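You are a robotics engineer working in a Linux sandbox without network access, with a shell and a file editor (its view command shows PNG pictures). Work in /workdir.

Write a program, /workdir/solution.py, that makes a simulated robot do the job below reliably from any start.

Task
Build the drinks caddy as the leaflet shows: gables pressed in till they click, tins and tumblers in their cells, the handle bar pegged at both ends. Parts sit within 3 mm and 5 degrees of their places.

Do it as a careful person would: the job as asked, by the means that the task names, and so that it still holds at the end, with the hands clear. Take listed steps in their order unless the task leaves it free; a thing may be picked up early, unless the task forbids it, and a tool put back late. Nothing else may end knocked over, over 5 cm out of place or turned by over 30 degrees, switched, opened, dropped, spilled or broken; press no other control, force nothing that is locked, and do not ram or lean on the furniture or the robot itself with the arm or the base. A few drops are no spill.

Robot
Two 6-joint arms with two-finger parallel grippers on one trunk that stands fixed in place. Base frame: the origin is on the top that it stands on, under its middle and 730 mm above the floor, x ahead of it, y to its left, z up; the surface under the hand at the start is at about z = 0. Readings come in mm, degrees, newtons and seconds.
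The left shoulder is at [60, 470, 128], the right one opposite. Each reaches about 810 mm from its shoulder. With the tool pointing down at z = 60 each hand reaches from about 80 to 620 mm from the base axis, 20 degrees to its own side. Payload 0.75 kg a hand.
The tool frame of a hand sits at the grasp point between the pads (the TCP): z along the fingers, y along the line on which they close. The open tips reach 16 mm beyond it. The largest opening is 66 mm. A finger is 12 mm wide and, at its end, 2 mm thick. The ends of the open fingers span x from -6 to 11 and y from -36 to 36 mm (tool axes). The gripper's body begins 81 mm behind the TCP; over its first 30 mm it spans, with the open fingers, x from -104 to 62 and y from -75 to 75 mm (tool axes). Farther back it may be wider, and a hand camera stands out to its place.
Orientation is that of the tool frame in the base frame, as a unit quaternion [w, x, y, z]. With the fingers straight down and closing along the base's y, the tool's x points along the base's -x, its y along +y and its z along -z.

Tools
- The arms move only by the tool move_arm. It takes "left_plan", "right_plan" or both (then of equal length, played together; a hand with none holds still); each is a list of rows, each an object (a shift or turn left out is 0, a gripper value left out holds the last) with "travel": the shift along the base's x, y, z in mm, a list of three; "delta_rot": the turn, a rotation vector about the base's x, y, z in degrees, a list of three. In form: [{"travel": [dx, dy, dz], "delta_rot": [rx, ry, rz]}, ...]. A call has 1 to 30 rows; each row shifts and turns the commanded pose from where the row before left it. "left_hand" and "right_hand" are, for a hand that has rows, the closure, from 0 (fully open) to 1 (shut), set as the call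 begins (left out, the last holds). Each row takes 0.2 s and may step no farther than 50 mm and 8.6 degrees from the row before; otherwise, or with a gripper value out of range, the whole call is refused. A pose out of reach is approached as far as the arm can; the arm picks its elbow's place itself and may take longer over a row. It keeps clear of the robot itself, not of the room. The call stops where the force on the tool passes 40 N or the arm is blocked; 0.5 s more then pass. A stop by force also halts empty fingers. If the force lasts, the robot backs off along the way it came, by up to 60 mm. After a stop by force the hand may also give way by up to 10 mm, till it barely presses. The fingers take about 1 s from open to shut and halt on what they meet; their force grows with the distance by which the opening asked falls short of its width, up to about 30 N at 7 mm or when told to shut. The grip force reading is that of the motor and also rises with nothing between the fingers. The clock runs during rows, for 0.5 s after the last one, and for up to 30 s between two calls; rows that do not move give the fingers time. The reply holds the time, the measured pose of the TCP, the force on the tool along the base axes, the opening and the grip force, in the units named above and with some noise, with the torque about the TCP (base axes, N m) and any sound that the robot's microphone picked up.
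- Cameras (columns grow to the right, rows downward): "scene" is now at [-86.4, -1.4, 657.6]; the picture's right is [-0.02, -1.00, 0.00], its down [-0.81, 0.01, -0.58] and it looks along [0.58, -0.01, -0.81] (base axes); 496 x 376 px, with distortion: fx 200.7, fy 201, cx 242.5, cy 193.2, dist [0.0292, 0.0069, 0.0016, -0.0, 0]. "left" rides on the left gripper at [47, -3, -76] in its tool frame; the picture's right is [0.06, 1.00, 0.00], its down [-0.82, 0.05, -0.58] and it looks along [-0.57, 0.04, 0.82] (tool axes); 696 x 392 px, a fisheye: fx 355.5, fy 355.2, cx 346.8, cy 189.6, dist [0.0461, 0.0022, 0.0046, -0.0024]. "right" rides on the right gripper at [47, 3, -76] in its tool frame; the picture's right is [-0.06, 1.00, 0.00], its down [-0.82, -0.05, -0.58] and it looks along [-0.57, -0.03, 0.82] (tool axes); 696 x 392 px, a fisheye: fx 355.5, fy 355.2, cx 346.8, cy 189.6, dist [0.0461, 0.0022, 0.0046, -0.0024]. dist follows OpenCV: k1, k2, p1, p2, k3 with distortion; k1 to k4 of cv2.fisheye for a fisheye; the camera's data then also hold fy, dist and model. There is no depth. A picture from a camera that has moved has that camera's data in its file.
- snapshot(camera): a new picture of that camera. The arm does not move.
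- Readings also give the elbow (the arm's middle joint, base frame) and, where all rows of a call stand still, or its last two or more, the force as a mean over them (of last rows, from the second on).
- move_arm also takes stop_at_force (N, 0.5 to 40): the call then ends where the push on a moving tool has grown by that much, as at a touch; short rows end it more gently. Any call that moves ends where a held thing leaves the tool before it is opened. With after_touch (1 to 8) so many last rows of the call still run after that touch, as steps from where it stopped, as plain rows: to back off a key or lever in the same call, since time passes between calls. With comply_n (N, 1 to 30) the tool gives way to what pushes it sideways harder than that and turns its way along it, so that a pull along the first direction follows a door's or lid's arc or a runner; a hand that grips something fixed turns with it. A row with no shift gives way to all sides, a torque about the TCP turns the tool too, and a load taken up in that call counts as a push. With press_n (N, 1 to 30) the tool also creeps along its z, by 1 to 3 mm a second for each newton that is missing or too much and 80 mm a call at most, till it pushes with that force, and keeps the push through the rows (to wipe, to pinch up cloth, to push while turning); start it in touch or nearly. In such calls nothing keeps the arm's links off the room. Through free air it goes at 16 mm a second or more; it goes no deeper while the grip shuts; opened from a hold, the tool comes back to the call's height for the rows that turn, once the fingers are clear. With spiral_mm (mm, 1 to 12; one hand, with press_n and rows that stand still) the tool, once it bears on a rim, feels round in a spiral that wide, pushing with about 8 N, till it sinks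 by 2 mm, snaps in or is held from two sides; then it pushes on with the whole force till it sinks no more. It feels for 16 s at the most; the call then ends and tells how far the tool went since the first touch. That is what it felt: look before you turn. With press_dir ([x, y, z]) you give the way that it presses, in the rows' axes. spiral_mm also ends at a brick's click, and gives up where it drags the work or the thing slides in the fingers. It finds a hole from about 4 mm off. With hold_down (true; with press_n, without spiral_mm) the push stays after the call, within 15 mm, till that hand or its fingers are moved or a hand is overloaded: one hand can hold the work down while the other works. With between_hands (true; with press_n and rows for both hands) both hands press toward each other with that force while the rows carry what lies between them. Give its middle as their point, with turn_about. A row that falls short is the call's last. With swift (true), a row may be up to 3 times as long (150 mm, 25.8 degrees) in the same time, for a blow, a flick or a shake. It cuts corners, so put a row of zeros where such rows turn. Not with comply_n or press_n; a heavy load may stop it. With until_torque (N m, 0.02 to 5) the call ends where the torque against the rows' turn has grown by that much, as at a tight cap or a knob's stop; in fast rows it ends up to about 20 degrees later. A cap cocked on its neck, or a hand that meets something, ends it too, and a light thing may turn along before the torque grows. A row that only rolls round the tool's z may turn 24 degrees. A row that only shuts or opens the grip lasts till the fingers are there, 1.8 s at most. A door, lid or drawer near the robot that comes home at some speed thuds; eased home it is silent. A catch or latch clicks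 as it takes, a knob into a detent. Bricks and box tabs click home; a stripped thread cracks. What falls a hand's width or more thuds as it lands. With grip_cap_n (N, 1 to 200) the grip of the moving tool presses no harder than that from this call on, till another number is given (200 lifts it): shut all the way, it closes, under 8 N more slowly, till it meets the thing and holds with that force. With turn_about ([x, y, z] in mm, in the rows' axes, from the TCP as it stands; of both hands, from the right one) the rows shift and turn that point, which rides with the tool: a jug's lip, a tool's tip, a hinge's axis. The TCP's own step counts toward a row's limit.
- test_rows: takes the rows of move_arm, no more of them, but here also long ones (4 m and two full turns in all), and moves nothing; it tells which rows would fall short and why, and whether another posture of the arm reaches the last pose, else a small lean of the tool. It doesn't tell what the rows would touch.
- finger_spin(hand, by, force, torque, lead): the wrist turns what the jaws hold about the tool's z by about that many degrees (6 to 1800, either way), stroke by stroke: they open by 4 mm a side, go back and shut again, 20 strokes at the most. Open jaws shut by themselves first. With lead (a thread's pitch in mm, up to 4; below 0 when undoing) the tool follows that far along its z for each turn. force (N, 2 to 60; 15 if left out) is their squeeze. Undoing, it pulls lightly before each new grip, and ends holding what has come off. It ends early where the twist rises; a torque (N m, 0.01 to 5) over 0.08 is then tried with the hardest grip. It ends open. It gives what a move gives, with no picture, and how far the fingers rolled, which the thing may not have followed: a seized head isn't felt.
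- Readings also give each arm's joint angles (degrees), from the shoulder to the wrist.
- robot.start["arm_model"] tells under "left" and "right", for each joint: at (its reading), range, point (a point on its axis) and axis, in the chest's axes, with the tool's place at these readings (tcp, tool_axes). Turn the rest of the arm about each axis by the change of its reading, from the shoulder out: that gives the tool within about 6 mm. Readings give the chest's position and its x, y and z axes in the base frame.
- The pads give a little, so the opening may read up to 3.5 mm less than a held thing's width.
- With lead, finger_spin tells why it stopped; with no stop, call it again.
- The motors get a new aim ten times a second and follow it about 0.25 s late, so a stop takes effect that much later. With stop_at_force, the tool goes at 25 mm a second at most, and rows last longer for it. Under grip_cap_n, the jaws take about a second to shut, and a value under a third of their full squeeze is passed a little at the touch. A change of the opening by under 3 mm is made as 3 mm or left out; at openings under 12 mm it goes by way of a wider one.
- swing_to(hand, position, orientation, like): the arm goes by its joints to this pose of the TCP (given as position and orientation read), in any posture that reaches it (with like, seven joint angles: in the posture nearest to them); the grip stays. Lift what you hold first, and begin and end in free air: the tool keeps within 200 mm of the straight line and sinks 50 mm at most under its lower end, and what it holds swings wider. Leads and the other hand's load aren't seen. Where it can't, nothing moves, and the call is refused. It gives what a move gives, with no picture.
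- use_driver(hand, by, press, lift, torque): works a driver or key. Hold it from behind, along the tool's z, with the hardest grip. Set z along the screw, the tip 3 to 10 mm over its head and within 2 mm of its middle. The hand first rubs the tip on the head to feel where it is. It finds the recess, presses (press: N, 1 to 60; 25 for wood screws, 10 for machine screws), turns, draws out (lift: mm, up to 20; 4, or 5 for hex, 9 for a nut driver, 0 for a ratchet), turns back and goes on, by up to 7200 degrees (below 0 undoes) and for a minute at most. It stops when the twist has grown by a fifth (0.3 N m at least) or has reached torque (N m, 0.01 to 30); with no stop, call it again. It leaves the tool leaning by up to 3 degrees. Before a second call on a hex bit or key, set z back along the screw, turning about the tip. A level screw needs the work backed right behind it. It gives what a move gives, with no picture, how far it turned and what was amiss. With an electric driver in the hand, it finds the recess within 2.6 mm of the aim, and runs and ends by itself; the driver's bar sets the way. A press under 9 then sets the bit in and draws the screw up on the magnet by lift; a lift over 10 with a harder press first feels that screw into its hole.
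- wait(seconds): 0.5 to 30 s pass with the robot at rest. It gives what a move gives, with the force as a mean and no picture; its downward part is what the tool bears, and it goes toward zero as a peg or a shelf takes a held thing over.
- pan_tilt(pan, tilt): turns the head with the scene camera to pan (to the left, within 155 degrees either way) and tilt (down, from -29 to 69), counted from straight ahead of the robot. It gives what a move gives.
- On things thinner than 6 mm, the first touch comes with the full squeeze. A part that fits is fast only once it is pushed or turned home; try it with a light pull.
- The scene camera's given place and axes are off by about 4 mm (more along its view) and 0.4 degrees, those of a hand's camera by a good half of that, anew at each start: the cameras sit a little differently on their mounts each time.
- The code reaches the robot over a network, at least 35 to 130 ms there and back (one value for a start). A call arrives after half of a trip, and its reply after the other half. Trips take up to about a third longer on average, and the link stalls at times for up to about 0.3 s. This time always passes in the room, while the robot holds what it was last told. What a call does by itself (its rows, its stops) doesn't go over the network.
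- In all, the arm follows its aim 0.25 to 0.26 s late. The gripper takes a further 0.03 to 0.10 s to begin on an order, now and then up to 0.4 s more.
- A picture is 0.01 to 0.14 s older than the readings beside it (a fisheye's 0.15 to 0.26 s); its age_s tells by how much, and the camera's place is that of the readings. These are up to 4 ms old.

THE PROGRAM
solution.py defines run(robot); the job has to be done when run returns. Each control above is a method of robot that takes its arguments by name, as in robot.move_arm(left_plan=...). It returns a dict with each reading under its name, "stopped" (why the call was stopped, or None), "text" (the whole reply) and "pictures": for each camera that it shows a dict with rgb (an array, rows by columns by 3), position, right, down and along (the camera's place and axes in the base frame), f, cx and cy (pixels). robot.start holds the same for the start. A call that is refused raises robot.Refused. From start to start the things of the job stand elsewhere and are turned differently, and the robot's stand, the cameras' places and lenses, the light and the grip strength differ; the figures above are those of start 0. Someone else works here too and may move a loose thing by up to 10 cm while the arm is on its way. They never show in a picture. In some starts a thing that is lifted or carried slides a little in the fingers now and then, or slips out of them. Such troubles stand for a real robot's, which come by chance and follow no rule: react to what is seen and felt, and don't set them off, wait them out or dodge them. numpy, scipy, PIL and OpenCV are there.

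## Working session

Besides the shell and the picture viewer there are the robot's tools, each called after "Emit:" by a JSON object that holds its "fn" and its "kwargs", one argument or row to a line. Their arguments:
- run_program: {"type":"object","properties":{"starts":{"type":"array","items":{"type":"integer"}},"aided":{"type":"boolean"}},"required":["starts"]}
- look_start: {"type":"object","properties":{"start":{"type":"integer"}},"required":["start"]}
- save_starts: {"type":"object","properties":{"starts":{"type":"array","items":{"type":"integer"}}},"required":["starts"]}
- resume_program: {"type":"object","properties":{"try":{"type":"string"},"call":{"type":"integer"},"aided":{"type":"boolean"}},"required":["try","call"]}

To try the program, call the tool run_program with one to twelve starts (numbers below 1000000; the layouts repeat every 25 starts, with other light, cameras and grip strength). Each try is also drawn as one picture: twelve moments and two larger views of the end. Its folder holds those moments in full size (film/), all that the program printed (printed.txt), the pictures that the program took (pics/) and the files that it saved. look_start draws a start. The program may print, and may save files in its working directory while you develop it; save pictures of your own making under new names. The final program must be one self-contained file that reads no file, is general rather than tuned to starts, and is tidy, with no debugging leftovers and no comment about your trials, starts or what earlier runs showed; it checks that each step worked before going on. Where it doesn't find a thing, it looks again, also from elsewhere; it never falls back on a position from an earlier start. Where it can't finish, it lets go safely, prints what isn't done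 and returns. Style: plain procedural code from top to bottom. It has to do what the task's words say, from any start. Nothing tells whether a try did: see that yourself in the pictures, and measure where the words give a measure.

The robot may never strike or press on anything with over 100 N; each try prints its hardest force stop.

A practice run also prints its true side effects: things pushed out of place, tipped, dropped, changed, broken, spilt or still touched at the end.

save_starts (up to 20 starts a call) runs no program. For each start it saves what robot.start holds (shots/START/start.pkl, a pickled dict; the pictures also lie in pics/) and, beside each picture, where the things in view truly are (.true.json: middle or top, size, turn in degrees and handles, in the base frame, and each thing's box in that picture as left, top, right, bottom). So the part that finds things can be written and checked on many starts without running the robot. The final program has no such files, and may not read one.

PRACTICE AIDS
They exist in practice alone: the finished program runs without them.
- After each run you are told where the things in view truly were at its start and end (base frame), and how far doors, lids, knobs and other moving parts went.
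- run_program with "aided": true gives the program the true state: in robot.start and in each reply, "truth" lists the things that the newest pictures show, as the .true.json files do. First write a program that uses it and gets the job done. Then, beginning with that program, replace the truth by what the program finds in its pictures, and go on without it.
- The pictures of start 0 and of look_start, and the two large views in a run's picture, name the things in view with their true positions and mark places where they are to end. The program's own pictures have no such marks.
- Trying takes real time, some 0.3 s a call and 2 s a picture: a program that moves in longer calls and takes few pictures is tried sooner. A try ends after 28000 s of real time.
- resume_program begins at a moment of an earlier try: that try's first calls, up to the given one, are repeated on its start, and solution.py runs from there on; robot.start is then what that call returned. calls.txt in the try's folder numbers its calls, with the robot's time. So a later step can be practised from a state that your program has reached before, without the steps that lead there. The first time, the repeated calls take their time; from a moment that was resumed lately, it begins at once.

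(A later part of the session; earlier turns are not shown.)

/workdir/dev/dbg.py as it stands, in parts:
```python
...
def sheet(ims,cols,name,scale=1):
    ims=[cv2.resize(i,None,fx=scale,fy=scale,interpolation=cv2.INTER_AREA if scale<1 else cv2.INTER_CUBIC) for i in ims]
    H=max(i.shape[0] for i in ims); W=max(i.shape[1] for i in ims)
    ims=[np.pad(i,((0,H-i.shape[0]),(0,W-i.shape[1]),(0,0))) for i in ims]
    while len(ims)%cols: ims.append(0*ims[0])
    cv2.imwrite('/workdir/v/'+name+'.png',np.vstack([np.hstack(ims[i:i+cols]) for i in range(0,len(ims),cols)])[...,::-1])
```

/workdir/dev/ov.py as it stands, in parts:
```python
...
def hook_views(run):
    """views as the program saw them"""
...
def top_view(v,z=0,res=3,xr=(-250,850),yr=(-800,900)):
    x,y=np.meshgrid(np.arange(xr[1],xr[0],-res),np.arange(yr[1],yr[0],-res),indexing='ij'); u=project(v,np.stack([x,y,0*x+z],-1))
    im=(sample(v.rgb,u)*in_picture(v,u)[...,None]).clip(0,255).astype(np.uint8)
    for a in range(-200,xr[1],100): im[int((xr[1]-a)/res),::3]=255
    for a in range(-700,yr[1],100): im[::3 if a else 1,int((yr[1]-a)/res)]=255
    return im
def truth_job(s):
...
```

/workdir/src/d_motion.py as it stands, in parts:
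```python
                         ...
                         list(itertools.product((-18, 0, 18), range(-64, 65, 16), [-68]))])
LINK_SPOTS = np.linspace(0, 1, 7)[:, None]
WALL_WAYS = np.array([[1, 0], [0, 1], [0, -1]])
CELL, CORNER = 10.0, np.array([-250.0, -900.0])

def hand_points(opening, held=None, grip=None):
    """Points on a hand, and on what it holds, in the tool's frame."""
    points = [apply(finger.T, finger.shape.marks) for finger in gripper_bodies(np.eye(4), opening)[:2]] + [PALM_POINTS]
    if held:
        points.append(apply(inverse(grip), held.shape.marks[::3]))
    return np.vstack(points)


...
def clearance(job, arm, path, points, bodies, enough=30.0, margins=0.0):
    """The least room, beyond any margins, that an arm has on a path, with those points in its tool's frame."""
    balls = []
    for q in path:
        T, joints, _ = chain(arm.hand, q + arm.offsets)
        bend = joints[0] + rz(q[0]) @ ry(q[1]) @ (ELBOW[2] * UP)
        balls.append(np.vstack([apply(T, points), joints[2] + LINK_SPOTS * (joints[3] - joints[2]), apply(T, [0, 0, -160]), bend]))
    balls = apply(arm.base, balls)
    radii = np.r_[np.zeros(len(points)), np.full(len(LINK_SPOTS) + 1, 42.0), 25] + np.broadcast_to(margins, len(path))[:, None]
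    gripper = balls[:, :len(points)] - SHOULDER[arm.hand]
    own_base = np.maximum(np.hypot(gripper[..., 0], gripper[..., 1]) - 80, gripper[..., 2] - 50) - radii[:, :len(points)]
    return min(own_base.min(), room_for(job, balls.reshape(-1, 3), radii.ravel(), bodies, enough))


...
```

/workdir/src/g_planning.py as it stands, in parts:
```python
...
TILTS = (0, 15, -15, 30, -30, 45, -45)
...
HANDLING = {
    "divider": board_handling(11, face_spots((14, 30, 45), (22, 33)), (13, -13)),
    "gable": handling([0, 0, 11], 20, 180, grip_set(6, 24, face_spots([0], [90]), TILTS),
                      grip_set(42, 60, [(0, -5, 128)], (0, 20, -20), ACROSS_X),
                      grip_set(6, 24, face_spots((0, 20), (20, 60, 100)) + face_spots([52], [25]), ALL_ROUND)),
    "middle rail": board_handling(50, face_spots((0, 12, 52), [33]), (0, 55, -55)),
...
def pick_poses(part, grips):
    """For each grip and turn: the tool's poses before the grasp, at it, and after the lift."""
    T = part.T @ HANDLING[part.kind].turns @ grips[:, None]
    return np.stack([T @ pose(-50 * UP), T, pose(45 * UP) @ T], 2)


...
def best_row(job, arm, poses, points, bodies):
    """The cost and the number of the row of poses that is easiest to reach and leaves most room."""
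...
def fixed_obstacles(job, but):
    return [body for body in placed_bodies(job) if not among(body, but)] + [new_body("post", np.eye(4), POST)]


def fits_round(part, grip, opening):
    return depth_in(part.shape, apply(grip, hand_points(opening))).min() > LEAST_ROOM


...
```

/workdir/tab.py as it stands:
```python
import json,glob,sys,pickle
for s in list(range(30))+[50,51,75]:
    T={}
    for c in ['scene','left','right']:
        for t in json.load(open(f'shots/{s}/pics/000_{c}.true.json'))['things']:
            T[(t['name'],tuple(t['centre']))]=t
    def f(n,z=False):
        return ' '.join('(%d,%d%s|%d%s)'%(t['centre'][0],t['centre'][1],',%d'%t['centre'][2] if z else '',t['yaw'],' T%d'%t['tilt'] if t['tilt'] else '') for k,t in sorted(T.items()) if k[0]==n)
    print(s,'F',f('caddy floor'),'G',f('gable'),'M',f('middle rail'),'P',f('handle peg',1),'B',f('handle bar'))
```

```bash
cd /workdir && cat dev/hook.py dev/x2.py dev/build.py dev/ov.py dev/fs.py; cat dev/resume.txt; python tab.py | head -60
```

```text
import sys; sys.path.insert(0,'/workdir/dev')
import dbg,time,traceback,pickle
cv2.setNumThreads(1)
DBG=Record(n=0,job=None,t=0)
def P(*a):
    with open('log.txt','a') as f: print('[%d %.0f]'%(DBG.job.robot.n,DBG.t),*a,file=f)
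def show(view,res,scale=2,gain=1.15):
    im=cv2.resize((view.rgb*gain).clip(0,255).astype(np.uint8),None,fx=scale,fy=scale,interpolation=cv2.INTER_CUBIC)
    for m in res.marks:
        if m.view is view:
            for u,h in zip(project(view,m.points),m.hits):
                cv2.circle(im,tuple(int(c) for c in np.round(((u+.5)*scale-.5)*16)),14,(0,255,255) if h else (255,0,255),-1,cv2.LINE_AA,4)
    return im[::-1,::-1].copy() if view.fisheye else im
_fit=fit
def fit(views,bodies,scene,freedoms,*a,**k):
    r=_fit(views,bodies,scene,freedoms,*a,**k); DBG.n+=1
    who=sys._getframe(1).f_code.co_name; os.makedirs('fits',exist_ok=True)
    for i,v in enumerate(views): cv2.imwrite('fits/%03d_%d_%s.jpg'%(DBG.n,i,who),show(v,r)[...,::-1],[cv2.IMWRITE_JPEG_QUALITY,88])
    P('fit',DBG.n,who,' '.join('%s %.2f'%(b.kind,support(r,b)) for b in bodies),'maxerr %.1f'%np.abs(r.errors).max())
    return r
_take=take_reading
def take_reading(job,r):
    DBG.t=r['t']
    if r['stopped']: P('STOP',r['stopped'][:150])
    for k in r:
        if 'sound' in k or 'hear' in k or 'micro' in k: P('SOUND',k,r[k])
    for l in r['text'].split('\n'):
        if 'click' in l or 'thud' in l: P('TEXT',l[:200])
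    return _take(job,r)
_look=look
def look(job,camera):
    v=_look(job,camera)
    job.robot.note(T=v.T,screens=[(b.kind,b.T) for b in v.screens],qs={h:a.q+a.offsets for h,a in job.arms.items()},bases={h:a.base for h,a in job.arms.items()},op={h:a.opening for h,a in job.arms.items()},gain=np.median(job.gains[camera][-9:],axis=0),bodies=[(b.kind,b.T) for b in job.bodies],who=sys._getframe(1).f_code.co_name)
    return v
_new_job=new_job
def new_job(robot):
    DBG.job=_new_job(dbg.Log(robot)); return DBG.job
def checkpoint(job):
    robot=job.robot; job.robot=None
    shapes={id(s):k for k,s in SHAPES.items()}
    for b in job.bodies: b.shape=None
    pickle.dump(job,open('cp_%d.pkl'%(robot.n+DBG.off),'wb')); job.robot=robot
    for b in job.bodies: b.shape=SHAPES[b.kind]
    P('checkpoint',robot.n+DBG.off)
DBG.off=0
def start_job(robot):
    if robot.start['t']>0:
        f=open('/workdir/dev/resume.txt').read().strip(); DBG.off=int(f.split('cp_')[1][:-4])
        log=dbg.Log(robot); job=DBG.job=pickle.load(open(f,'rb')); job.robot=log
        for b in job.bodies: b.shape=SHAPES[b.kind]
        return job
    job=new_job(robot); survey(job); P('walls',job.walls,[(b.kind,None if b.T is None else b.T[:2,3].round()) for b in job.bodies if b.base is None])
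    calibrate(job); job.margin=15
    for h,a in job.arms.items(): P(h,a.offsets,gap(np.eye(4),a.mount),a.lag)
    checkpoint(job)
    return job
def rel(job,part,seat): return gap(np.eye(4),inverse(job.floor.T@seat)@part.T)
def run(robot):
  job=start_job(robot)
  try:
    for kind in ('divider','divider','gable','gable','middle rail','side rail','side rail')+CANS+('tumbler','tumbler','bar'):
        if not loose_parts(job,kind): continue
        plan=next_transfer(job,kind)
        if plan is None: P('no plan',kind); continue
        arm,part=plan.arm,plan.part; P('plan',kind,arm.hand,plan.cost)
        take(job,plan); P('grip',gap(plan.grip,arm.grip),arm.opening); g0=arm.grip
        seat=plan.seat@place_cost(job,arm,part,plan.seat,arm.grip)[1]; line_up(job,arm,seat); P('in hand',gap(g0,arm.grip),'rel',rel(job,part,seat),arm.force)
        e=HANDLING[kind].entry
        for d in ([5] if e<20 else [42,28,19,6] if 'rail' in kind else [42,20,5] if e<100 else [221,150,90,40,33,22,12,4]):
            lag=advance(job,arm,seat,d,3 if d>e-12 or d==22 else 6); P('at',d,rel(job,part,seat),arm.force)
            if (kind,d)==('bar',40) or (kind in CANS and d==5): measure_hold(job,arm,1.5); P('seen',rel(job,part,seat))
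            if lag>3.5:
                r=feel_in(job,arm,seat,4); P('spiral',rel(job,part,seat),arm.force); break
        advance(job,arm,seat,-1.5 if kind!='bar' else 2.5,3); P('at end',rel(job,part,seat),arm.force)
        if kind=='gable':
            measure_hold(job,arm,1.5); P('seen',rel(job,part,seat))
            for f in (8,14,20,26,32):
                r=bear_on(job,arm,-f*UP); P('press',f,rel(job,part,seat),arm.force,r['text'].split('head pan')[1][20:])
                if 'click' in r['text'] or r['stopped']: break
            bear_on(job,arm,0*UP)
        measure_hold(job,arm,1.5); P('seen',rel(job,part,seat))
        if sum(b.done for b in job.bodies)==0:
            part.done=True; part.seat=plan.seat; part.base=job.floor
            way=next(better_stands(job),None)
            if way is not None:
                park(job,job.arms[OTHER[arm.hand]])
                P('drag',spot_of(job.floor.T),way[-1]); rl=inverse(job.floor.T)@tool(arm); Ts=flat_poses(way); 
                path=[]; T=tool(arm)
                for F in Ts[[7,15]]: F=shifted(F,(job.floor.T[2,3]-12-2)*UP); path+=line(arm,T,F@rl,8); T=F@rl
                follow(job,arm,path,free=False,still=2); job.floor.T=tool(arm)@inverse(rl); P('dragged',spot_of(job.floor.T),job.floor.T[2,3],arm.force,arm.opening)
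        part.done=True; part.seat=plan.seat; part.base=job.floor
        let_go(job,arm); r=refine(job,job.floor,[look(job,arm.hand)],3); P('after',rel(job,part,seat),spot_of(job.floor.T))
        checkpoint(job)
    for a in job.arms.values(): park(job,a)
  except Exception: P(traceback.format_exc()); checkpoint(job)
import sys; sys.path.insert(0,'/workdir/dev')
from dbg import source
s=source()
if len(sys.argv)>1:
    s="import os\nos.environ['OMP_NUM_THREADS']=os.environ['OPENBLAS_NUM_THREADS']='1'\n"+s+'\n\n'+open('/workdir/dev/hook.py').read()+'\n'.join(open(f).read() for f in sys.argv[1:] if f!='-')
open('/workdir/solution.py','w').write(s); compile(s,'s','exec')
import sys; sys.path.insert(0,'/workdir/dev')
from dbg import *
exec(source())
def draw(view,bodies,scale=2,col=(0,255,255)):
    im=cv2.resize(view.rgb.clip(0,255).astype(np.uint8),None,fx=scale,fy=scale,interpolation=cv2.INTER_CUBIC)
    eye=view.T[:3,3]
    for b in bodies:
        s=b.shape; p=apply(b.T,s.marks); r=unit(p-eye); f1=((s.one@b.T[:3,:3].T)*r).sum(1)<0; f2=((s.two@b.T[:3,:3].T)*r).sum(1)<0
        ok=np.where((s.one*s.two).sum(1)>.9,f1!=f2,f1|f2)
        d=cast(bodies,eye,r)[0]; ok&=d>np.linalg.norm(p-eye,axis=1)-1
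        for u in project(view,p[ok]):
            if abs(u).max()<3000: cv2.circle(im,tuple(int(c) for c in np.round(((u+.5)*scale-.5)*16)),14,col,-1,cv2.LINE_AA,4)
    return im[::-1,::-1].copy() if view.fisheye else im
import json
KIND={'caddy floor':'floor','handle bar':'bar','handle peg':'peg','orange powder tin':'orange tin','lemon powder tin':'lemon tin','berry powder tin':'berry tin','steel tumbler':'tumbler'}
def from_truth(things,racks=True):
    out=[]; seen=set()
    for t in things:
        k=KIND.get(t['name'],t['name']); c=np.array(t['centre'],float)
        if k not in SHAPES or (k,tuple(c)) in seen: continue
        seen.add((k,tuple(c)))
        R=rz(t['yaw']+(90 if k in('divider','gable') else 0)); s=SHAPES[k]
        b=new_body(k,pose(c-R@((s.low+s.high)/2),R)); b.tilt=t['tilt']; out.append(b)
    if racks:
        m=[b for b in out if b.kind=='middle rail']; sr=[b for b in out if b.kind=='side rail']
        if m and sr:
            T=m[0].T.copy(); T[2,3]=0
            if apply(inverse(T),sr[0].T[:3,3])[1]>0: T=T@pose(R=rz(180))
            out.append(new_body('rail rack',T))
        d=sorted([b for b in out if b.kind=='divider'],key=lambda b:b.T[1,3])
        if len(d)==2:
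            T=d[0].T.copy(); T[2,3]=0
            if T[1,1]<0: T=T@pose(R=rz(180))
            out.append(new_body('plate rack',T@pose([0,67.5,0])))
    return out
def shot(s):
    S=pickle.load(open(f'/workdir/shots/{s}/start.pkl','rb')); th=[]
    for c in ['scene','left','right']: th+=json.load(open(f'/workdir/shots/{s}/pics/000_{c}.true.json'))['things']
    return S,from_truth(th)
SHOTS=list(range(30))+list(range(50,55))+list(range(75,80))
def show(view,res,scale=2,gain=1.3):
    im=cv2.resize((view.rgb*gain).clip(0,255).astype(np.uint8),None,fx=scale,fy=scale,interpolation=cv2.INTER_CUBIC)
    for m in res.marks:
        if m.view is view:
            for u,h in zip(project(view,m.points),m.hits):
                cv2.circle(im,tuple(int(c) for c in np.round(((u+.5)*scale-.5)*16)),14,(0,255,255) if h else (255,0,255),-1,cv2.LINE_AA,4)
    return im[::-1,::-1].copy() if view.fisheye else im
CAL={'left':([0.73,-0.07,-0.14,-1.58,0.9,0.03],[-0.39,-1.07,0.51,-0.34,0.1,0.08]),'right':([-0.69,-0.21,0.12,1.51,-0.07,-2.66],[-1.1,0.49,-0.14,-0.3,0.04,0.04])}
def log_views(run,cal=CAL):
    L=load(run); out=[]; tag=''
    for n,k,r in L:
        if n=='note': tag=k.get('tag','')
        if 'left_position' in r: last=r
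        if n=='snapshot':
            h=k['camera']; P=r['pictures'][h]; Ts={g:forward(g,read_joints(g,last)+cal[g][0]) for g in HANDS}; scr=[]
            for g in HANDS: scr+=gripper_bodies(Ts[g],last[g+'_grip_width'])[:2 if g==h else 3]
            T=given_pose(P) if h=='scene' else Ts[h]@inverse(forward(h,read_joints(h,last)))@given_pose(P)@twist(np.array(cal[h][1]))
            v=new_view(h,P,T,scr); v.tag=tag; v.tools=Ts; out.append(v)
    return out
def hook_views(run):
    """views as the program saw them"""
    L=load(run); out=[]
    for i,(n,k,r) in enumerate(L):
        if n=='note' and 'screens' in k:
            h,P=list(L[i-1][2]['pictures'].items())[0]; scr=[]
            for g in HANDS: scr+=arm_bodies(Record(hand=g,q=k['qs'][g],offsets=0,base=k.get('bases',{}).get(g,np.eye(4)),opening=k['op'][g]))[:2 if g==h else 9]
            v=new_view(h,P,k['T'],scr); v.raw=P; v.rgb=v.rgb*(k['gain'] if np.ndim(k['gain']) else 1); v.k=k; v.who=k['who']; v.call=sum(1 for x in L[1:i] if x[0]!='note'); out.append(v)
    return out
def top_view(v,z=0,res=3,xr=(-250,850),yr=(-800,900)):
    x,y=np.meshgrid(np.arange(xr[1],xr[0],-res),np.arange(yr[1],yr[0],-res),indexing='ij'); u=project(v,np.stack([x,y,0*x+z],-1))
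    im=(sample(v.rgb,u)*in_picture(v,u)[...,None]).clip(0,255).astype(np.uint8)
    for a in range(-200,xr[1],100): im[int((xr[1]-a)/res),::3]=255
    for a in range(-700,yr[1],100): im[::3 if a else 1,int((yr[1]-a)/res)]=255
    return im
def truth_job(s):
    S,B=shot(s); job=new_job(Record(start=S)); B=list(B)
    for b in job.bodies:
        if b.base is None:
            m=[x for x in B if x.kind==b.kind]
            if m: b.T=m[0].T; B=[x for x in B if x is not m[0]]
    for b in job.bodies:
        if b.base is not None: b.T=b.base.T@b.seat
    scr=[b for a in job.arms.values() for b in arm_bodies(a)]
    v=new_view('scene',S['pictures']['scene'],given_pose(S['pictures']['scene']),scr+[new_body('post',np.eye(4),POST)]); v.rgb*=table_gains(v,placed_bodies(job))
    map_room(job,[v]); job.walls=np.array([750,max(590,job.walls[1]),900]); job.view=v; job.margin=15
    return job
def cp(f):
    j=pickle.load(open('/workdir/runs/'+f+'.pkl','rb'))
    for b in j.bodies: b.shape=SHAPES[b.kind]
    return j
import sys,glob,cv2,numpy as np
sys.path.insert(0,'/workdir/dev'); from dbg import sheet
run=glob.glob('/workdir/runs/'+sys.argv[1]+'*')[0]; ims=[]
sc=0.5
for n in sys.argv[2:]:
    if n.startswith('s'): sc=float(n[1:]); continue
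    for f in sorted(glob.glob(run+'/fits/%03d_*'%int(n.split('.')[0]))):
        if '.' in n and f.split('/')[-1].split('_')[1]!=n.split('.')[1]: continue
        im=cv2.imread(f)[...,::-1].copy(); cv2.putText(im,f.split('/')[-1][:-4],(10,40),0,1.2,(255,255,0),2); ims.append(im)
sheet(ims,2 if sc>0.4 and len(ims)>1 else min(3,len(ims)),'fs',sc)
/workdir/runs/017_start5/cp_100.pkl
0 F (196,36|177) G (156,330|-99) M (245,-211|-92) P (270,-195,18|-3 T90) (315,-269,26|-180) B (425,-28|-117)
1 F (256,7|-158) G (246,326|-102) M (216,-260|-92) P (265,-292,40|88) (381,-292,26|34) B (452,-31|-99)
2 F (283,25|-92) G (338,403|-96) M (292,-236|-93) P (340,-268,40|87) (372,-210,26|-68) B (407,47|-89)
3 F (261,191|-124) G (272,550|-67) M (243,-73|-79) P (310,-116,40|-130 T3) (395,-49,26|154) B (457,204|102)
4 F (259,29|92) G (262,369|-109) M (259,-217|-69) P (261,-150,18|9 T90) (289,-206,40|167 T5) B (415,70|-70)
5 F (263,2|1) G (128,329|-66) M (299,-272|-97) P (305,-403,26|176) (352,-249,40|83) B (418,-42|-95)
6 F (232,62|-164) G (272,416|-95) M (206,-187|-58) P (261,-213,40|9 T3) (261,-128,26|-9) B (436,51|-96)
7 F (194,34|171) G (237,348|-115) M (274,-274|-95) P (308,-206,18|170 T90) (329,-334,40|-66 T3) B (460,6|-76)
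8 F (242,28|-12) G (229,318|-89) M (209,-242|-89) P (260,-271,40|91) (282,-208,26|36) B (403,16|-89)
9 F (218,201|40) G (251,521|-88 T3) M (220,-83|-88) P (253,-27,18|155 T90) (323,-189,26|180) B (403,199|-95)
10 F (261,24|-84) G (224,328|-116) M (279,-279|-92) P (329,-310,40|88) (351,-245,26|164) B (445,-12|-66)
11 F (178,-13|-103) G (242,306|-115) M (285,-286|-55 T4) P (310,-232,40|125) (311,-284,33|66 T33) B (410,18|-139)
12 F (317,87|-1) G (265,398|-88) M (188,-164|-92) P (240,-78,18|89 T90) (393,-231,26|157) B (488,68|94)
13 F (235,75|-107) G (309,418|-106) M (215,-197|-77) P (236,-170,18|-169 T90) (269,-128,18|-136 T90) B (434,72|97)
14 F (239,158|-177) G (268,423|-94) M (209,-182|-85) P (231,-117,18|180 T90) (245,-223,40|-1 T5) B (404,68|-96)
15 F (224,24|-4) G (284,332|-110) M (238,-242|-74) P (278,-199,40|106) (295,-257,40|106) B (485,25|-86)
16 F (231,72|178) G (260,370|-95) M (204,-170|-96) P (245,-228,40|7 T3) (271,-175,40|173 T3) B (422,115|-97)
17 F (222,101|139) G (256,415|-85) M (237,-210|-89) P (305,-149,18|96 T114) (324,-214,27|-78 T53) B (459,119|-80)
18 F (285,-4|-105) G (148,334|-82) M (300,-304|-79) P (361,-225,26|-160) (410,-381,26|9) B (466,-4|71)
19 F (223,91|-117) G (282,439|-113) M (241,-218|-64) P (299,-223,40|116) (375,-21,26|157) B (429,72|-99)
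20 F (222,67|96) G (259,381|-74) M (208,-230|-58) P (266,-229,40|122) (330,-129,26|-30) B (475,58|82)
21 F (247,-10|-97) G (185,347|-65) M (297,-281|-84) P (327,-255,40|-146 T3) (359,-215,13|86 T102) B (470,10|-106)
22 F (284,-22|-83) G (240,285|-79) M (257,-274|-80 T5) P (287,-312,33|83 T34) (303,-236,40|100) B (423,15|-94)
23 F (271,31|-74) G (249,354|-91) M (228,-264|-106) P (303,-262,26|71) (389,-280,26|-70) B (453,49|-80)
24 F (260,-1|-10) G (207,301|-81) M (304,-261|-82) P (338,-277,39|-162 T6) (349,-224,40|98) B (464,14|-90)
25 F (196,36|177) G (156,330|-99) M (245,-211|-92) P (270,-195,18|-3 T90) (315,-269,26|-180) B (425,-28|-117)
26 F (256,7|-158) G (246,326|-102) M (216,-260|-92) P (265,-292,40|88) (381,-292,26|34) B (452,-31|-99)
27 F (283,25|-92) G (338,403|-96) M (292,-236|-93) P (340,-268,40|87) (372,-210,26|-68) B (407,47|-89)
28 F (261,191|-124) G (272,550|-67) M (243,-73|-79) P (310,-116,40|-130 T3) (395,-49,26|154) B (457,204|102)
29 F (259,29|92) G (262,369|-109) M (259,-217|-69) P (261,-150,18|9 T90) (289,-206,40|167 T5) B (415,70|-70)
50 F (196,36|177) G (156,330|-99) M (245,-211|-92) P (270,-195,18|-3 T90) (315,-269,26|-180) B (425,-28|-117)
51 F (256,7|-158) G (246,326|-102) M (216,-260|-92) P (265,-292,40|88) (381,-292,26|34) B (452,-31|-99)
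75 F (196,36|177) G (156,330|-99) M (245,-211|-92) P (270,-195,18|-3 T90) (315,-269,26|-180) B (425,-28|-117)
```

```bash
cd /workdir && cp -r src bak/src_ctx4 && ls runs/020_start5 | head -40; ls runs/020_start5/film; cat dev/dbg.py; ls start0 start0/pics
```

```text
calls.txt
cp_137.pkl
cp_167.pkl
cp_196.pkl
cp_227.pkl
cp_261.pkl
cp_294.pkl
cp_327.pkl
cp_359.pkl
cp_390.pkl
cp_420.pkl
film
film.png
fits
log.pkl
log.txt
pics
printed.txt
solution.py
00_155s.png
01_187s.png
02_207s.png
03_243s.png
04_291s.png
05_324s.png
06_379s.png
07_428s.png
08_500s.png
09_589s.png
10_655s.png
11_750s.png
import pickle,time,sys,os
import numpy as np, cv2
np.set_printoptions(suppress=True,linewidth=200,precision=2)
class Log:
    def __init__(s,robot):
        s.r=robot; s.f=open('log.pkl','wb'); s.start=robot.start; s.Refused=robot.Refused; s.n=0
        s.put('start',{},robot.start)
    def put(s,n,k,r):
        r=dict(r); r['pictures']={c:dict(p,rgb=cv2.imencode('.png',p['rgb'],[cv2.IMWRITE_PNG_COMPRESSION,1])[1]) for c,p in r.get('pictures',{}).items()}
        pickle.dump((n,k,r),s.f); s.f.flush()
    def note(s,**k): s.put('note',k,{})
    def __getattr__(s,n):
        def f(**k):
            r=getattr(s.r,n)(**k); s.put(n,k,r); s.n+=1
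            return r
        return f
def load(run):
    f=open(f'{run}/log.pkl','rb'); out=[]
    while True:
        try: n,k,r=pickle.load(f)
        except (EOFError,pickle.UnpicklingError): return out
        for p in r['pictures'].values(): p['rgb']=cv2.imdecode(p['rgb'],1)
        out.append((n,k,r))
def source(parts=None):
    d='/workdir/src/'
    return ''.join(open(d+f).read() for f in sorted(os.listdir(d)) if f.endswith('.py') and (parts is None or f[0] in parts))
def sheet(ims,cols,name,scale=1):
    ims=[cv2.resize(i,None,fx=scale,fy=scale,interpolation=cv2.INTER_AREA if scale<1 else cv2.INTER_CUBIC) for i in ims]
    H=max(i.shape[0] for i in ims); W=max(i.shape[1] for i in ims)
    ims=[np.pad(i,((0,H-i.shape[0]),(0,W-i.shape[1]),(0,0))) for i in ims]
    while len(ims)%cols: ims.append(0*ims[0])
    cv2.imwrite('/workdir/v/'+name+'.png',np.vstack([np.hstack(ims[i:i+cols]) for i in range(0,len(ims),cols)])[...,::-1])
start0:
pics

start0/pics:
000_left.json
000_left.png
000_right.json
000_right.png
000_scene.json
000_scene.png
```

View /workdir/start0/pics/000_scene.png

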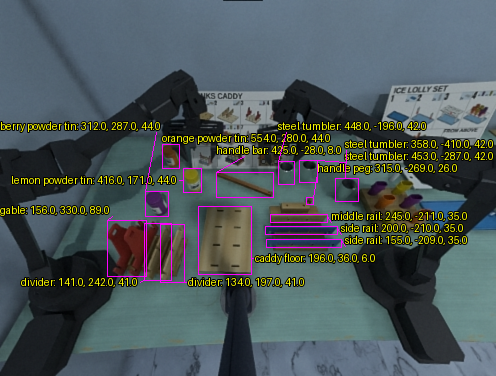

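```bash
cd /workdir && cut -c1-230 runs/020_start5/log.txt | head -120
```

```text
[0 0] plan gable left 23.424632950156685
[2 211] fit 1 refine plate rack 0.48 gable 0.60 gable 0.70 maxerr 0.9
[5 217] fit 2 refine plate rack 0.36 gable 0.68 gable 0.86 maxerr 0.5
[11 227] grip [-0.19  0.   -0.74  0.   -0.06  0.  ] 4.9
[16 239] fit 3 measure_hold floor 0.95 divider 0.63 divider 0.85 gable 0.78 maxerr 1.3
[19 240] fit 4 measure_hold floor 0.88 divider 0.59 divider 0.85 gable 0.74 maxerr 0.6
[21 243] in hand [-0.03 -0.13  0.4  -0.97 -0.08 -0.15] rel [ 1.46 -2.18 13.6  -0.38 -0.28 -0.37] [-0.1 -1.6  4.3]
[22 245] at 5 [ 3.63 -1.38 10.24 -0.2  -0.86  0.29] [ 0.3 -1.  13.8]
[23 262] spiral [ 4.23 -5.53  6.85  0.18 -2.01 -2.1 ] [ 4.2 -3.6  7.6]
[24 264] at end [ 2.64 -3.14  6.71  0.07 -0.86 -1.21] [-3.5  5.  14. ]
[26 264] fit 5 measure_hold floor 0.89 divider 0.61 divider 0.83 gable 0.70 maxerr 2.3
[26 264] seen [-3.4  -4.05 10.07  0.12  0.16 -1.01]
[27 266] press 8 [-3.45 -4.57  9.95  0.09  0.46 -1.25] [ 2.2 -0.5 22.3] hardest press of base, trunk or arm so far: 39 N
[28 269] press 14 [-3.86 -4.69  9.78  0.08  0.6  -1.43] [ 1.6  2.  23.2] hardest press of base, trunk or arm so far: 39 N
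[29 272] press 20 [-7.56 -4.69  3.81  0.12  1.75 -1.62] [ 1.8  0.8 25.8] hardest press of base, trunk or arm so far: 39 N
[30 274] press 26 [-14.99  -4.94 -10.49  -0.06   4.07  -1.64] [ 4.  -5.3 27. ] hardest press of base, trunk or arm so far: 39 N
[31 277] press 32 [-18.92  -5.5  -16.29  -0.15   5.21  -2.  ] [ 0.3  2.3 35.1] hardest press of base, trunk or arm so far: 39 N
[34 279] fit 6 measure_hold floor 0.82 divider 0.53 divider 0.83 gable 0.12 maxerr 1.0
[34 279] seen [-19.16  -6.49 -16.23  -0.42   6.09  -1.58]
[37 282] fit 7 refine floor 0.73 divider 0.53 divider 0.68 gable 0.30 maxerr 0.7
[37 282] after [-19.14  -6.69 -16.17  -0.9    6.11  -1.47] [246.02  -0.28  36.65]
[37 282] checkpoint 137
[37 282] no plan gable
[37 282] plan middle rail right 14.731400537425833
[39 285] fit 8 refine rail rack 0.39 middle rail 0.93 side rail 0.87 side rail 0.75 maxerr 0.5
[41 288] fit 9 refine rail rack 0.45 middle rail 0.91 side rail 0.68 side rail 0.72 maxerr 1.7
[47 298] grip [-0.45  0.    0.42  0.    0.07  0.  ] 4.9
[52 311] fit 10 measure_hold floor 0.74 divider 0.67 divider 0.79 gable 0.00 middle rail 0.83 maxerr 0.7
[55 313] fit 11 measure_hold floor 0.72 divider 0.66 divider 0.81 gable 0.00 middle rail 0.76 maxerr 0.5
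[57 315] in hand [ 2.33 -0.06 -2.13 -0.45 -0.32  0.17] rel [ 0.27  0.01 51.93  0.    0.11  0.08] [1.6 5.8 1.5]
[58 317] at 42 [ 0.44  0.05 42.68 -0.08  0.04  0.05] [1.1 2.  4.5]
[59 319] at 28 [ 1.1   0.51 29.09 -0.09  0.03  0.02] [0.3 1.8 3.5]
[60 320] at 19 [ 0.51  0.62 19.42 -0.08  0.02 -0.04] [0.4 2.6 3.1]
[61 322] at 6 [ 0.09  0.6   7.51 -0.06  0.02 -0.1 ] [0.6 2.8 3.8]
[62 324] at end [ 0.24  0.31  0.51 -0.12  0.07 -0.28] [0.6 0.3 8.6]
[64 324] fit 12 measure_hold floor 0.70 divider 0.71 divider 0.84 gable 0.00 middle rail 0.69 maxerr 0.5
[64 324] seen [-0.42  0.01  0.14 -0.16 -0.09 -0.3 ]
[67 327] fit 13 refine floor 0.85 divider 0.70 divider 0.45 gable 0.00 middle rail 0.84 maxerr 0.6
[67 327] after [-0.4   0.03  0.19 -0.21 -0.09 -0.3 ] [246.08   0.21  36.56]
[67 327] checkpoint 167
[67 327] plan side rail right 12.517503082411842
[69 334] fit 14 refine rail rack 0.33 side rail 0.85 side rail 0.86 maxerr 3.0
[71 337] fit 15 refine rail rack 0.41 side rail 0.82 side rail 0.92 maxerr 1.7
[77 346] grip [ 0.53  0.   -0.24  0.    0.    0.  ] 5.2
[81 354] fit 16 measure_hold floor 0.83 divider 0.72 divider 0.79 gable 0.03 middle rail 0.78 side rail 0.89 maxerr 1.0
[84 356] fit 17 measure_hold floor 0.85 divider 0.74 divider 0.78 gable 0.06 middle rail 0.75 side rail 0.92 maxerr 0.8
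[86 358] in hand [ 1.33 -0.05 -1.65  0.85 -0.14  0.19] rel [ 0.47  0.44 50.31  0.28 -0.08  0.05] [-0.4  0.4  1.4]
[87 360] at 42 [-0.77 -0.16 42.11  0.2  -0.03  0.07] [1.3 2.6 3.8]
[88 362] at 28 [-0.7  -0.3  27.13  0.22  0.03 -0.02] [0.1 1.6 3. ]
[89 364] at 19 [-0.23  0.08 19.46  0.22 -0.04 -0.04] [0.8 2.4 3.1]
[90 365] at 6 [ 0.15 -0.1   6.8   0.22 -0.09 -0.12] [1.4 1.8 5.2]
[91 367] at end [ 0.81  0.47  3.17  0.28 -0.27 -0.12] [ 0.6  0.4 13.9]
[93 367] fit 18 measure_hold floor 0.69 divider 0.79 divider 0.82 gable 0.03 middle rail 0.81 side rail 0.87 maxerr 1.0
[93 367] seen [ 0.79 -0.01  3.28  0.27 -1.39 -0.45]
[96 370] fit 19 refine floor 0.78 divider 0.64 divider 0.79 gable 0.00 middle rail 0.56 side rail 0.89 maxerr 0.8
[96 370] after [ 0.84  0.08  3.36  0.06 -1.44 -0.38] [245.95  -0.1   36.8 ]
[96 370] checkpoint 196
[96 370] plan side rail right 14.09916120843419
[98 373] fit 20 refine rail rack 0.47 side rail 0.83 maxerr 1.6
[100 376] fit 21 refine rail rack 0.39 side rail 0.91 maxerr 1.2
[106 386] grip [-0.05  0.    0.54  0.   -0.03  0.  ] 4.9
[112 404] fit 22 measure_hold floor 0.86 divider 0.70 divider 0.71 gable 0.01 middle rail 0.75 side rail 0.75 side rail 0.89 maxerr 0.9
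[115 406] fit 23 measure_hold floor 0.87 divider 0.65 divider 0.61 gable 0.01 middle rail 0.68 side rail 0.73 side rail 0.87 maxerr 0.3
[117 409] in hand [ 1.26 -0.03 -1.76  0.19  0.09  0.19] rel [ 0.16 -0.03 54.18 -0.22  0.17 -0.26] [-1.3 -4.1  1. ]
[118 411] at 42 [-0.16 -0.25 44.38 -0.22  0.23 -0.08] [-0.3  2.7  3.6]
[119 413] at 28 [-1.02 -0.02 30.34 -0.03  0.45  0.08] [0.7 4.1 3.9]
[120 414] at 19 [-0.58  0.22 19.76  0.08  0.3   0.12] [1.3 2.4 3.7]
[121 416] at 6 [-0.86 -0.02  8.1   0.09  0.3   0.13] [0.2 4.1 3.7]
[122 418] at end [-0.76 -0.56  3.29 -0.08  0.37  0.11] [ 1.6  7.9 13.5]
[124 418] fit 24 measure_hold floor 0.79 divider 0.73 divider 0.74 gable 0.07 middle rail 0.70 side rail 0.63 side rail 0.87 maxerr 1.5
[124 418] seen [-0.61 -0.32  3.14  0.43  1.69  0.34]
[127 421] fit 25 refine floor 0.62 divider 0.82 divider 0.53 gable 0.00 middle rail 0.56 side rail 0.90 side rail 0.67 maxerr 0.4
[127 421] after [-0.6  -0.29  3.18  0.36  1.69  0.32] [245.79  -0.03  36.28]
[127 421] checkpoint 227
[127 421] plan orange tin left 8.593447442409195
[130 433] fit 26 refine orange tin 0.42 maxerr 0.8
[134 445] fit 27 refine orange tin 0.69 maxerr 0.5
[140 454] grip [-0.22  0.    0.15  0.    0.2   0.  ] 51.6
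[145 470] fit 28 measure_hold floor 0.50 divider 0.77 divider 0.88 gable 0.02 middle rail 0.81 side rail 0.64 side rail 0.80 orange tin 0.51 maxerr 1.9
[148 472] fit 29 measure_hold floor 0.56 divider 0.77 divider 0.90 gable 0.01 middle rail 0.85 side rail 0.65 side rail 0.77 orange tin 0.61 maxerr 0.6
[150 475] in hand [ 0.04 -0.2  -0.79  0.1   0.28  0.02] rel [ 0.14 -0.02 51.26 -0.05 -0.07 -0.45] [-1.5  5.  -0.6]
[151 477] at 42 [ 0.77  0.51 42.08  0.17 -0.19 -0.07] [ 0.4 -1.2  2.7]
[152 479] at 20 [ 0.3   0.11 17.26  0.04 -0.02  0.14] [ 0.7 -4.4  2. ]
[153 481] at 5 [ 0.51  0.23  4.9  -0.11  0.11 -0.17] [ 0.1 -2.2  3. ]
[155 481] fit 30 measure_hold floor 0.58 divider 0.74 divider 0.89 gable 0.00 middle rail 0.89 side rail 0.58 side rail 0.80 orange tin 0.76 maxerr 0.6
[155 481] seen [ 1.68 -0.71  4.82 -0.38 -0.42 -0.19]
[156 483] at end [-0.39  1.5   0.02 -0.04  0.19 -0.11] [ 1.1 -4.6 12.3]
[158 483] fit 31 measure_hold floor 0.55 divider 0.80 divider 0.90 gable 0.00 middle rail 0.86 side rail 0.60 side rail 0.83 orange tin 0.76 maxerr 0.6
[158 483] seen [ 0.86  0.59  0.08 -0.19 -0.41 -0.11]
[161 486] fit 32 refine floor 0.65 divider 0.73 divider 0.70 gable 0.00 middle rail 0.84 side rail 0.74 side rail 0.59 orange tin 0.76 maxerr 0.5
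[161 486] after [ 0.91  1.04  0.08 -0.23 -0.42 -0.11] [245.77   0.12  36.51]
[161 486] checkpoint 261
[161 486] plan lemon tin left 8.291656008691206
[164 497] fit 33 refine lemon tin 0.62 maxerr 0.7
[166 499] fit 34 refine lemon tin 0.69 maxerr 0.7
[172 508] grip [ 0.15  0.   -1.61  0.    0.04  0.  ] 51.0
[178 530] fit 35 measure_hold floor 0.37 divider 0.91 divider 0.90 gable 0.06 middle rail 0.89 side rail 0.59 side rail 0.85 orange tin 0.70 lemon tin 0.60 maxerr 0.9
[181 532] fit 36 measure_hold floor 0.35 divider 0.90 divider 0.87 gable 0.00 middle rail 0.86 side rail 0.59 side rail 0.87 orange tin 0.64 lemon tin 0.65 maxerr 0.6
[183 536] in hand [-0.7  -0.18 -1.82 -0.52  0.57  0.1 ] rel [-0.73  0.22 50.5   0.16  0.03 -0.34] [ 1.4 -2.4  3.1]
[184 537] at 42 [-1.1   0.24 42.6   0.04  0.2  -0.26] [-0.5 -1.3  2.3]
[185 539] at 20 [-0.38  0.82 21.2  -0.01  0.16 -0.25] [ 0.7 -1.8  3. ]
[186 541] at 5 [-1.01 -0.32  6.28 -0.08  0.2  -0.13] [ 0.3 -2.2  2.4]
[188 541] fit 37 measure_hold floor 0.38 divider 0.87 divider 0.83 gable 0.03 middle rail 0.82 side rail 0.67 side rail 0.86 orange tin 0.68 lemon tin 0.76 maxerr 0.7
[188 541] seen [-0.02 -1.55  5.87 -0.29 -0.04 -0.25]
[189 543] at end [ 0.17 -0.23 -0.37 -0.18 -0.02  0.05] [ 0.  -2.3  9.1]
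[191 543] fit 38 measure_hold floor 0.38 divider 0.91 divider 0.86 gable 0.00 middle rail 0.84 side rail 0.69 side rail 0.86 orange tin 0.75 lemon tin 0.84 maxerr 0.5
[191 543] seen [ 0.53 -1.17 -0.42 -0.25 -0.11 -0.04]
[194 547] fit 39 refine floor 0.50 divider 0.75 divider 0.57 gable 0.00 middle rail 0.71 side rail 0.70 side rail 0.62 orange tin 0.55 lemon tin 0.77 maxerr 0.4
[194 547] after [ 0.11 -1.54 -0.36 -0.25 -0.15 -0.04] [245.96   0.03  36.5 ]
[194 547] checkpoint 294
[194 547] plan berry tin left 7.802008796802408
[196 551] fit 40 refine berry tin 0.62 maxerr 0.7
[198 553] fit 41 refine berry tin 0.66 maxerr 0.8
[204 563] grip [ 0.66  0.   -0.47  0.   -0.02  0.  ] 51.3
[211 589] fit 42 measure_hold floor 0.44 divider 0.85 divider 0.72 gable 0.00 middle rail 0.84 side rail 0.66 side rail 0.86 orange tin 0.73 lemon tin 0.60 berry tin 0.51 maxerr 0.9
[214 591] fit 43 measure_hold floor 0.44 divider 0.81 divider 0.69 gable 0.00 middle rail 0.81 side rail 0.72 side rail 0.89 orange tin 0.72 lemon tin 0.67 berry tin 0.41 maxerr 0.6
[216 594] in hand [ 0.1  -0.13 -0.1   0.09  0.8   0.08] rel [ 0.45  0.22 51.23  0.16 -0.08  0.03] [  6.9 -13.4   0.6]
[217 596] at 42 [-0.27 -1.22 41.6   0.18  0.14  0.07] [ 1.8 -2.4  2.6]
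[218 598] at 20 [ 0.39 -0.68 21.35  0.12  0.05  0.04] [ 1.5 -1.6  2.7]
[219 600] at 5 [ 0.04 -1.07  5.65  0.16 -0.11  0.11] [ 0.8 -1.4  2.6]
```

View /workdir/runs/020_start5/film.png

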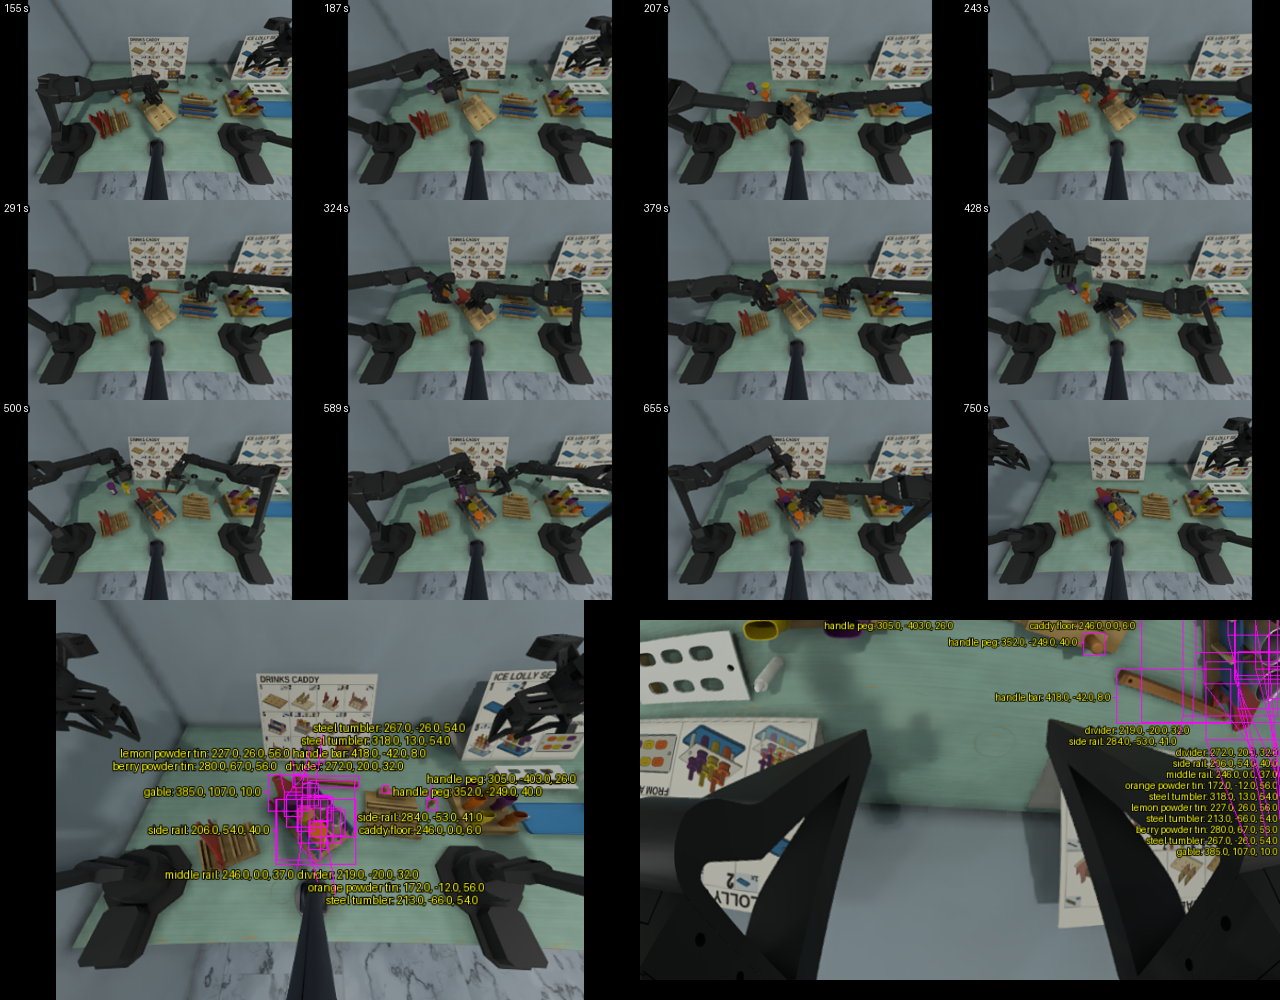

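```bash
cd /workdir && python - <<'E'
import re
p='src/d_motion.py'; s=open(p).read()
s=s.replace("np.full(len(LINK_SPOTS) + 1, 42.0), 25]","np.full(len(LINK_SPOTS) + 1, 42.0), BEND_RADIUS]")
s=s.replace("LINK_SPOTS = np.linspace(0, 1, 7)[:, None]\n","LINK_SPOTS = np.linspace(0, 1, 7)[:, None]\nBEND_RADIUS = 62.0\n")
open(p,'w').write(s)
E
cat > dev/pl1.py <<'E'
exec(open('/workdir/dev/ov.py').read())
import time
for s in range(25):
    job=truth_job(s); out=[]; t=time.time()
    for part in job.bodies[3:7]:
        rules=HANDLING[part.kind]; hold=rules.sets[0]; arm=job.arms['left']
        bodies=fixed_obstacles(job,[part]+[b for b in job.bodies[3:7] if b.kind=='divider' and part.kind=='gable'])
        c=np.array([best_row(job,arm,rows,hand_points(hold.opening),bodies)[0] if fits_round(part,g,hold.opening) else np.inf for rows,g in zip(pick_poses(part,hold.grips),hold.grips)])
        out.append('%s n%d %.0f'%(part.kind[0],np.isfinite(c).sum(),(c+hold.costs).min())+(' '+str(np.array(TILTS)[np.isfinite(c)]) if part.kind=='gable' else ''))
    print(s,job.walls.round(),job.racks[0].T[:2,3].round(),'|'.join(out),'%.1fs'%(time.time()-t))
E
export OMP_NUM_THREADS=1 OPENBLAS_NUM_THREADS=1; python dev/pl1.py
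```

```text
Traceback (most recent call last):
  File "/workdir/dev/pl1.py", line 4, in <module>
    job=truth_job(s); out=[]; t=time.time()
  File "<string>", line 84, in truth_job
numpy._core._exceptions._UFuncOutputCastingError: Cannot cast ufunc 'multiply' output from dtype('O') to dtype('float32') with casting rule 'same_kind'
```

```bash
cd /workdir && sed -i 's/v.rgb\*=table_gains(v,placed_bodies(job))/g=table_gains(v,placed_bodies(job)); v.rgb*=1 if g is None else g/' dev/ov.py && export OMP_NUM_THREADS=1 OPENBLAS_NUM_THREADS=1; python dev/pl1.py
```

```text
0 [750. 610. 900.] [145. 264.] d n84 7|d n27 22|g n4 18 [ 30 -30  45 -45]|g n4 18 [ 30 -30  45 -45] 0.6s
1 [750 590 900] [233. 260.] d n84 6|d n13 24|g n6 15 [ 15 -15  30 -30  45 -45]|g n5 15 [ 15 -15  30 -30  45] 0.6s
2 [750. 650. 900.] [332. 336.] d n84 6|d n14 24|g n5 9 [  0  15 -15  30 -30]|g n6 9 [  0  15 -15  30 -30 -45] 0.5s
3 [750. 780. 900.] [298. 488.] d n80 7|d n18 23|g n7 10 [  0  15 -15  30 -30  45 -45]|g n6 10 [  0  15 -15  30 -30  45] 0.5s
4 [750. 660. 900.] [240. 305.] d n84 7|d n7 24|g n5 10 [  0  15 -15  30  45]|g n5 10 [  0  15 -15  30  45] 0.6s
5 [750. 690. 900.] [157. 268.] d n84 7|d n27 22|g n7 10 [  0  15 -15  30 -30  45 -45]|g n6 16 [ 15 -15  30 -30  45 -45] 0.6s
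6 [750. 680. 900.] [266. 348.] d n66 7|d n9 24|g n5 10 [  0  15 -15  30  45]|g n6 10 [  0  15 -15  30 -30  45] 0.6s
7 [750 590 900] [208. 287.] d n84 7|d n13 24|g n4 15 [ 15 -15  30  45]|g n3 15 [15 30 45] 0.6s
8 [750 590 900] [230. 250.] d n84 6|d n19 24|g n6 15 [ 15 -15  30 -30  45 -45]|g n6 15 [ 15 -15  30 -30  45 -45] 0.6s
9 [750. 790. 900.] [255. 448.] d n51 8|d n2 24|g n6 11 [  0  15 -15  30 -30  45]|g n6 10 [  0  15 -15  30 -30  45] 0.4s
10 [750 590 900] [196. 267.] d n84 7|d n22 23|g n5 15 [ 15 -15  30 -30  45]|g n3 15 [15 30 45] 0.6s
11 [750 590 900] [213. 245.] d n82 6|d n10 24|g n6 15 [ 15 -15  30 -30  45 -45]|g n3 15 [15 30 45] 0.6s
12 [750. 700. 900.] [267. 330.] d n84 7|d n27 24|g n7 10 [  0  15 -15  30 -30  45 -45]|g n6 10 [  0  15 -15  30 -30  45] 0.5s
13 [750. 790. 900.] [290. 354.] d n80 7|d n11 24|g n7 10 [  0  15 -15  30 -30  45 -45]|g n7 10 [  0  15 -15  30 -30  45 -45] 0.5s
14 [750. 690. 900.] [263. 356.] d n84 7|d n7 24|g n5 10 [  0  15 -15  30  45]|g n6 10 [  0  15 -15  30 -30  45] 0.5s
15 [750. 600. 900.] [260. 268.] d n68 6|d n13 24|g n5 9 [  0  15 -15  30  45]|g n4 9 [ 0 15 30 45] 0.6s
16 [750. 680. 900.] [255. 302.] d n84 6|d n27 24|g n7 10 [  0  15 -15  30 -30  45 -45]|g n5 10 [  0  15 -15  30  45] 0.5s
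17 [750. 690. 900.] [262. 347.] d n84 7|d n27 24|g n7 10 [  0  15 -15  30 -30  45 -45]|g n5 10 [  0  15 -15  30  45] 0.5s
18 [750. 600. 900.] [159. 268.] d n84 7|d n27 22|g n4 17 [ 30 -30  45 -45]|g n4 18 [ 30 -30  45 -45] 0.5s
19 [750. 700. 900.] [255. 377.] d n64 8|d n9 23|g n6 10 [  0  15 -15  30 -30  45]|g n7 10 [  0  15 -15  30 -30  45 -45] 0.3s
20 [750. 640. 900.] [278. 316.] d n84 6|d n27 23|g n7 10 [  0  15 -15  30 -30  45 -45]|g n7 10 [  0  15 -15  30 -30  45 -45] 0.6s
21 [750 590 900] [213. 286.] d n84 7|d n27 21|g n4 17 [ 30 -30  45 -45]|g n4 18 [ 30 -30  45 -45] 0.6s
22 [750 590 900] [253. 218.] d n84 6|d n27 21|g n7 9 [  0  15 -15  30 -30  45 -45]|g n6 15 [ 15 -15  30 -30  45 -45] 0.6s
23 [750. 650. 900.] [247. 286.] d n84 6|d n27 24|g n7 10 [  0  15 -15  30 -30  45 -45]|g n7 10 [  0  15 -15  30 -30  45 -45] 0.6s
24 [750. 600. 900.] [218. 235.] d n84 6|d n27 22|g n6 15 [ 15 -15  30 -30  45 -45]|g n6 15 [ 15 -15  30 -30  45 -45] 0.6s
```

```bash
cd /workdir && grep -h -o "walls \[[^]]*\]" -H runs/*/log.txt; cat > dev/w1.py <<'E'
exec(open('/workdir/dev/ov.py').read())
import glob
ims=[]
for r in sorted(glob.glob('runs/*')):
    try: L=open(r+'/log.txt').read()
    except Exception: continue
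    if 'walls' not in L or (r.endswith('start5') and any(1 for x in ims if x[0].endswith('start5'))): continue
    v=hook_views(r)[0]
    im=top_view(v,0,3,(-250,850),(150,950)); cv2.putText(im,r[5:],(5,20),0,.6,(255,255,0),1); ims.append((r,im))
sheet([i for _,i in ims[:10]],5,'w')
E
python dev/w1.py
```

```text
runs/010_start13/log.txt:walls [750. 690. 900.]
runs/010_start5/log.txt:walls [760. 600. 900.]
runs/011_start13/log.txt:walls [810. 690. 900.]
runs/011_start5/log.txt:walls [770. 600. 900.]
runs/015_start5/log.txt:walls [760. 600. 900.]Traceback (most recent call last):
  File "/workdir/dev/w1.py", line 9, in <module>
    im=top_view(v,0,3,(-250,850),(150,950)); cv2.putText(im,r[5:],(5,20),0,.6,(255,255,0),1); ims.append((r,im))
  File "<string>", line 73, in top_view
IndexError: index 550 is out of bounds for axis 1 with size 267
```

View /workdir/v/w.png

```text
The path /workdir/v/w.png does not exist. Please provide a valid path.
```

```bash
cd /workdir && sed -i 's/for a in range(-700,yr\[1\],100)/for a in range(yr[0]\/\/100*100+100,yr[1],100)/' dev/ov.py && cat > dev/w1.py <<'E'
exec(open('/workdir/dev/ov.py').read())
ims=[]
for r in ('runs/011_start13','runs/015_start5'):
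    v=hook_views(r)[0]
    im=top_view(v,0,2,(-250,850),(150,950)); cv2.putText(im,r[5:],(5,20),0,.6,(255,255,0),1); ims.append(im)
    ims.append(v.rgb.clip(0,255).astype(np.uint8))
sheet(ims,2,'w')
E
python dev/w1.py
```

```text
(no output)
```

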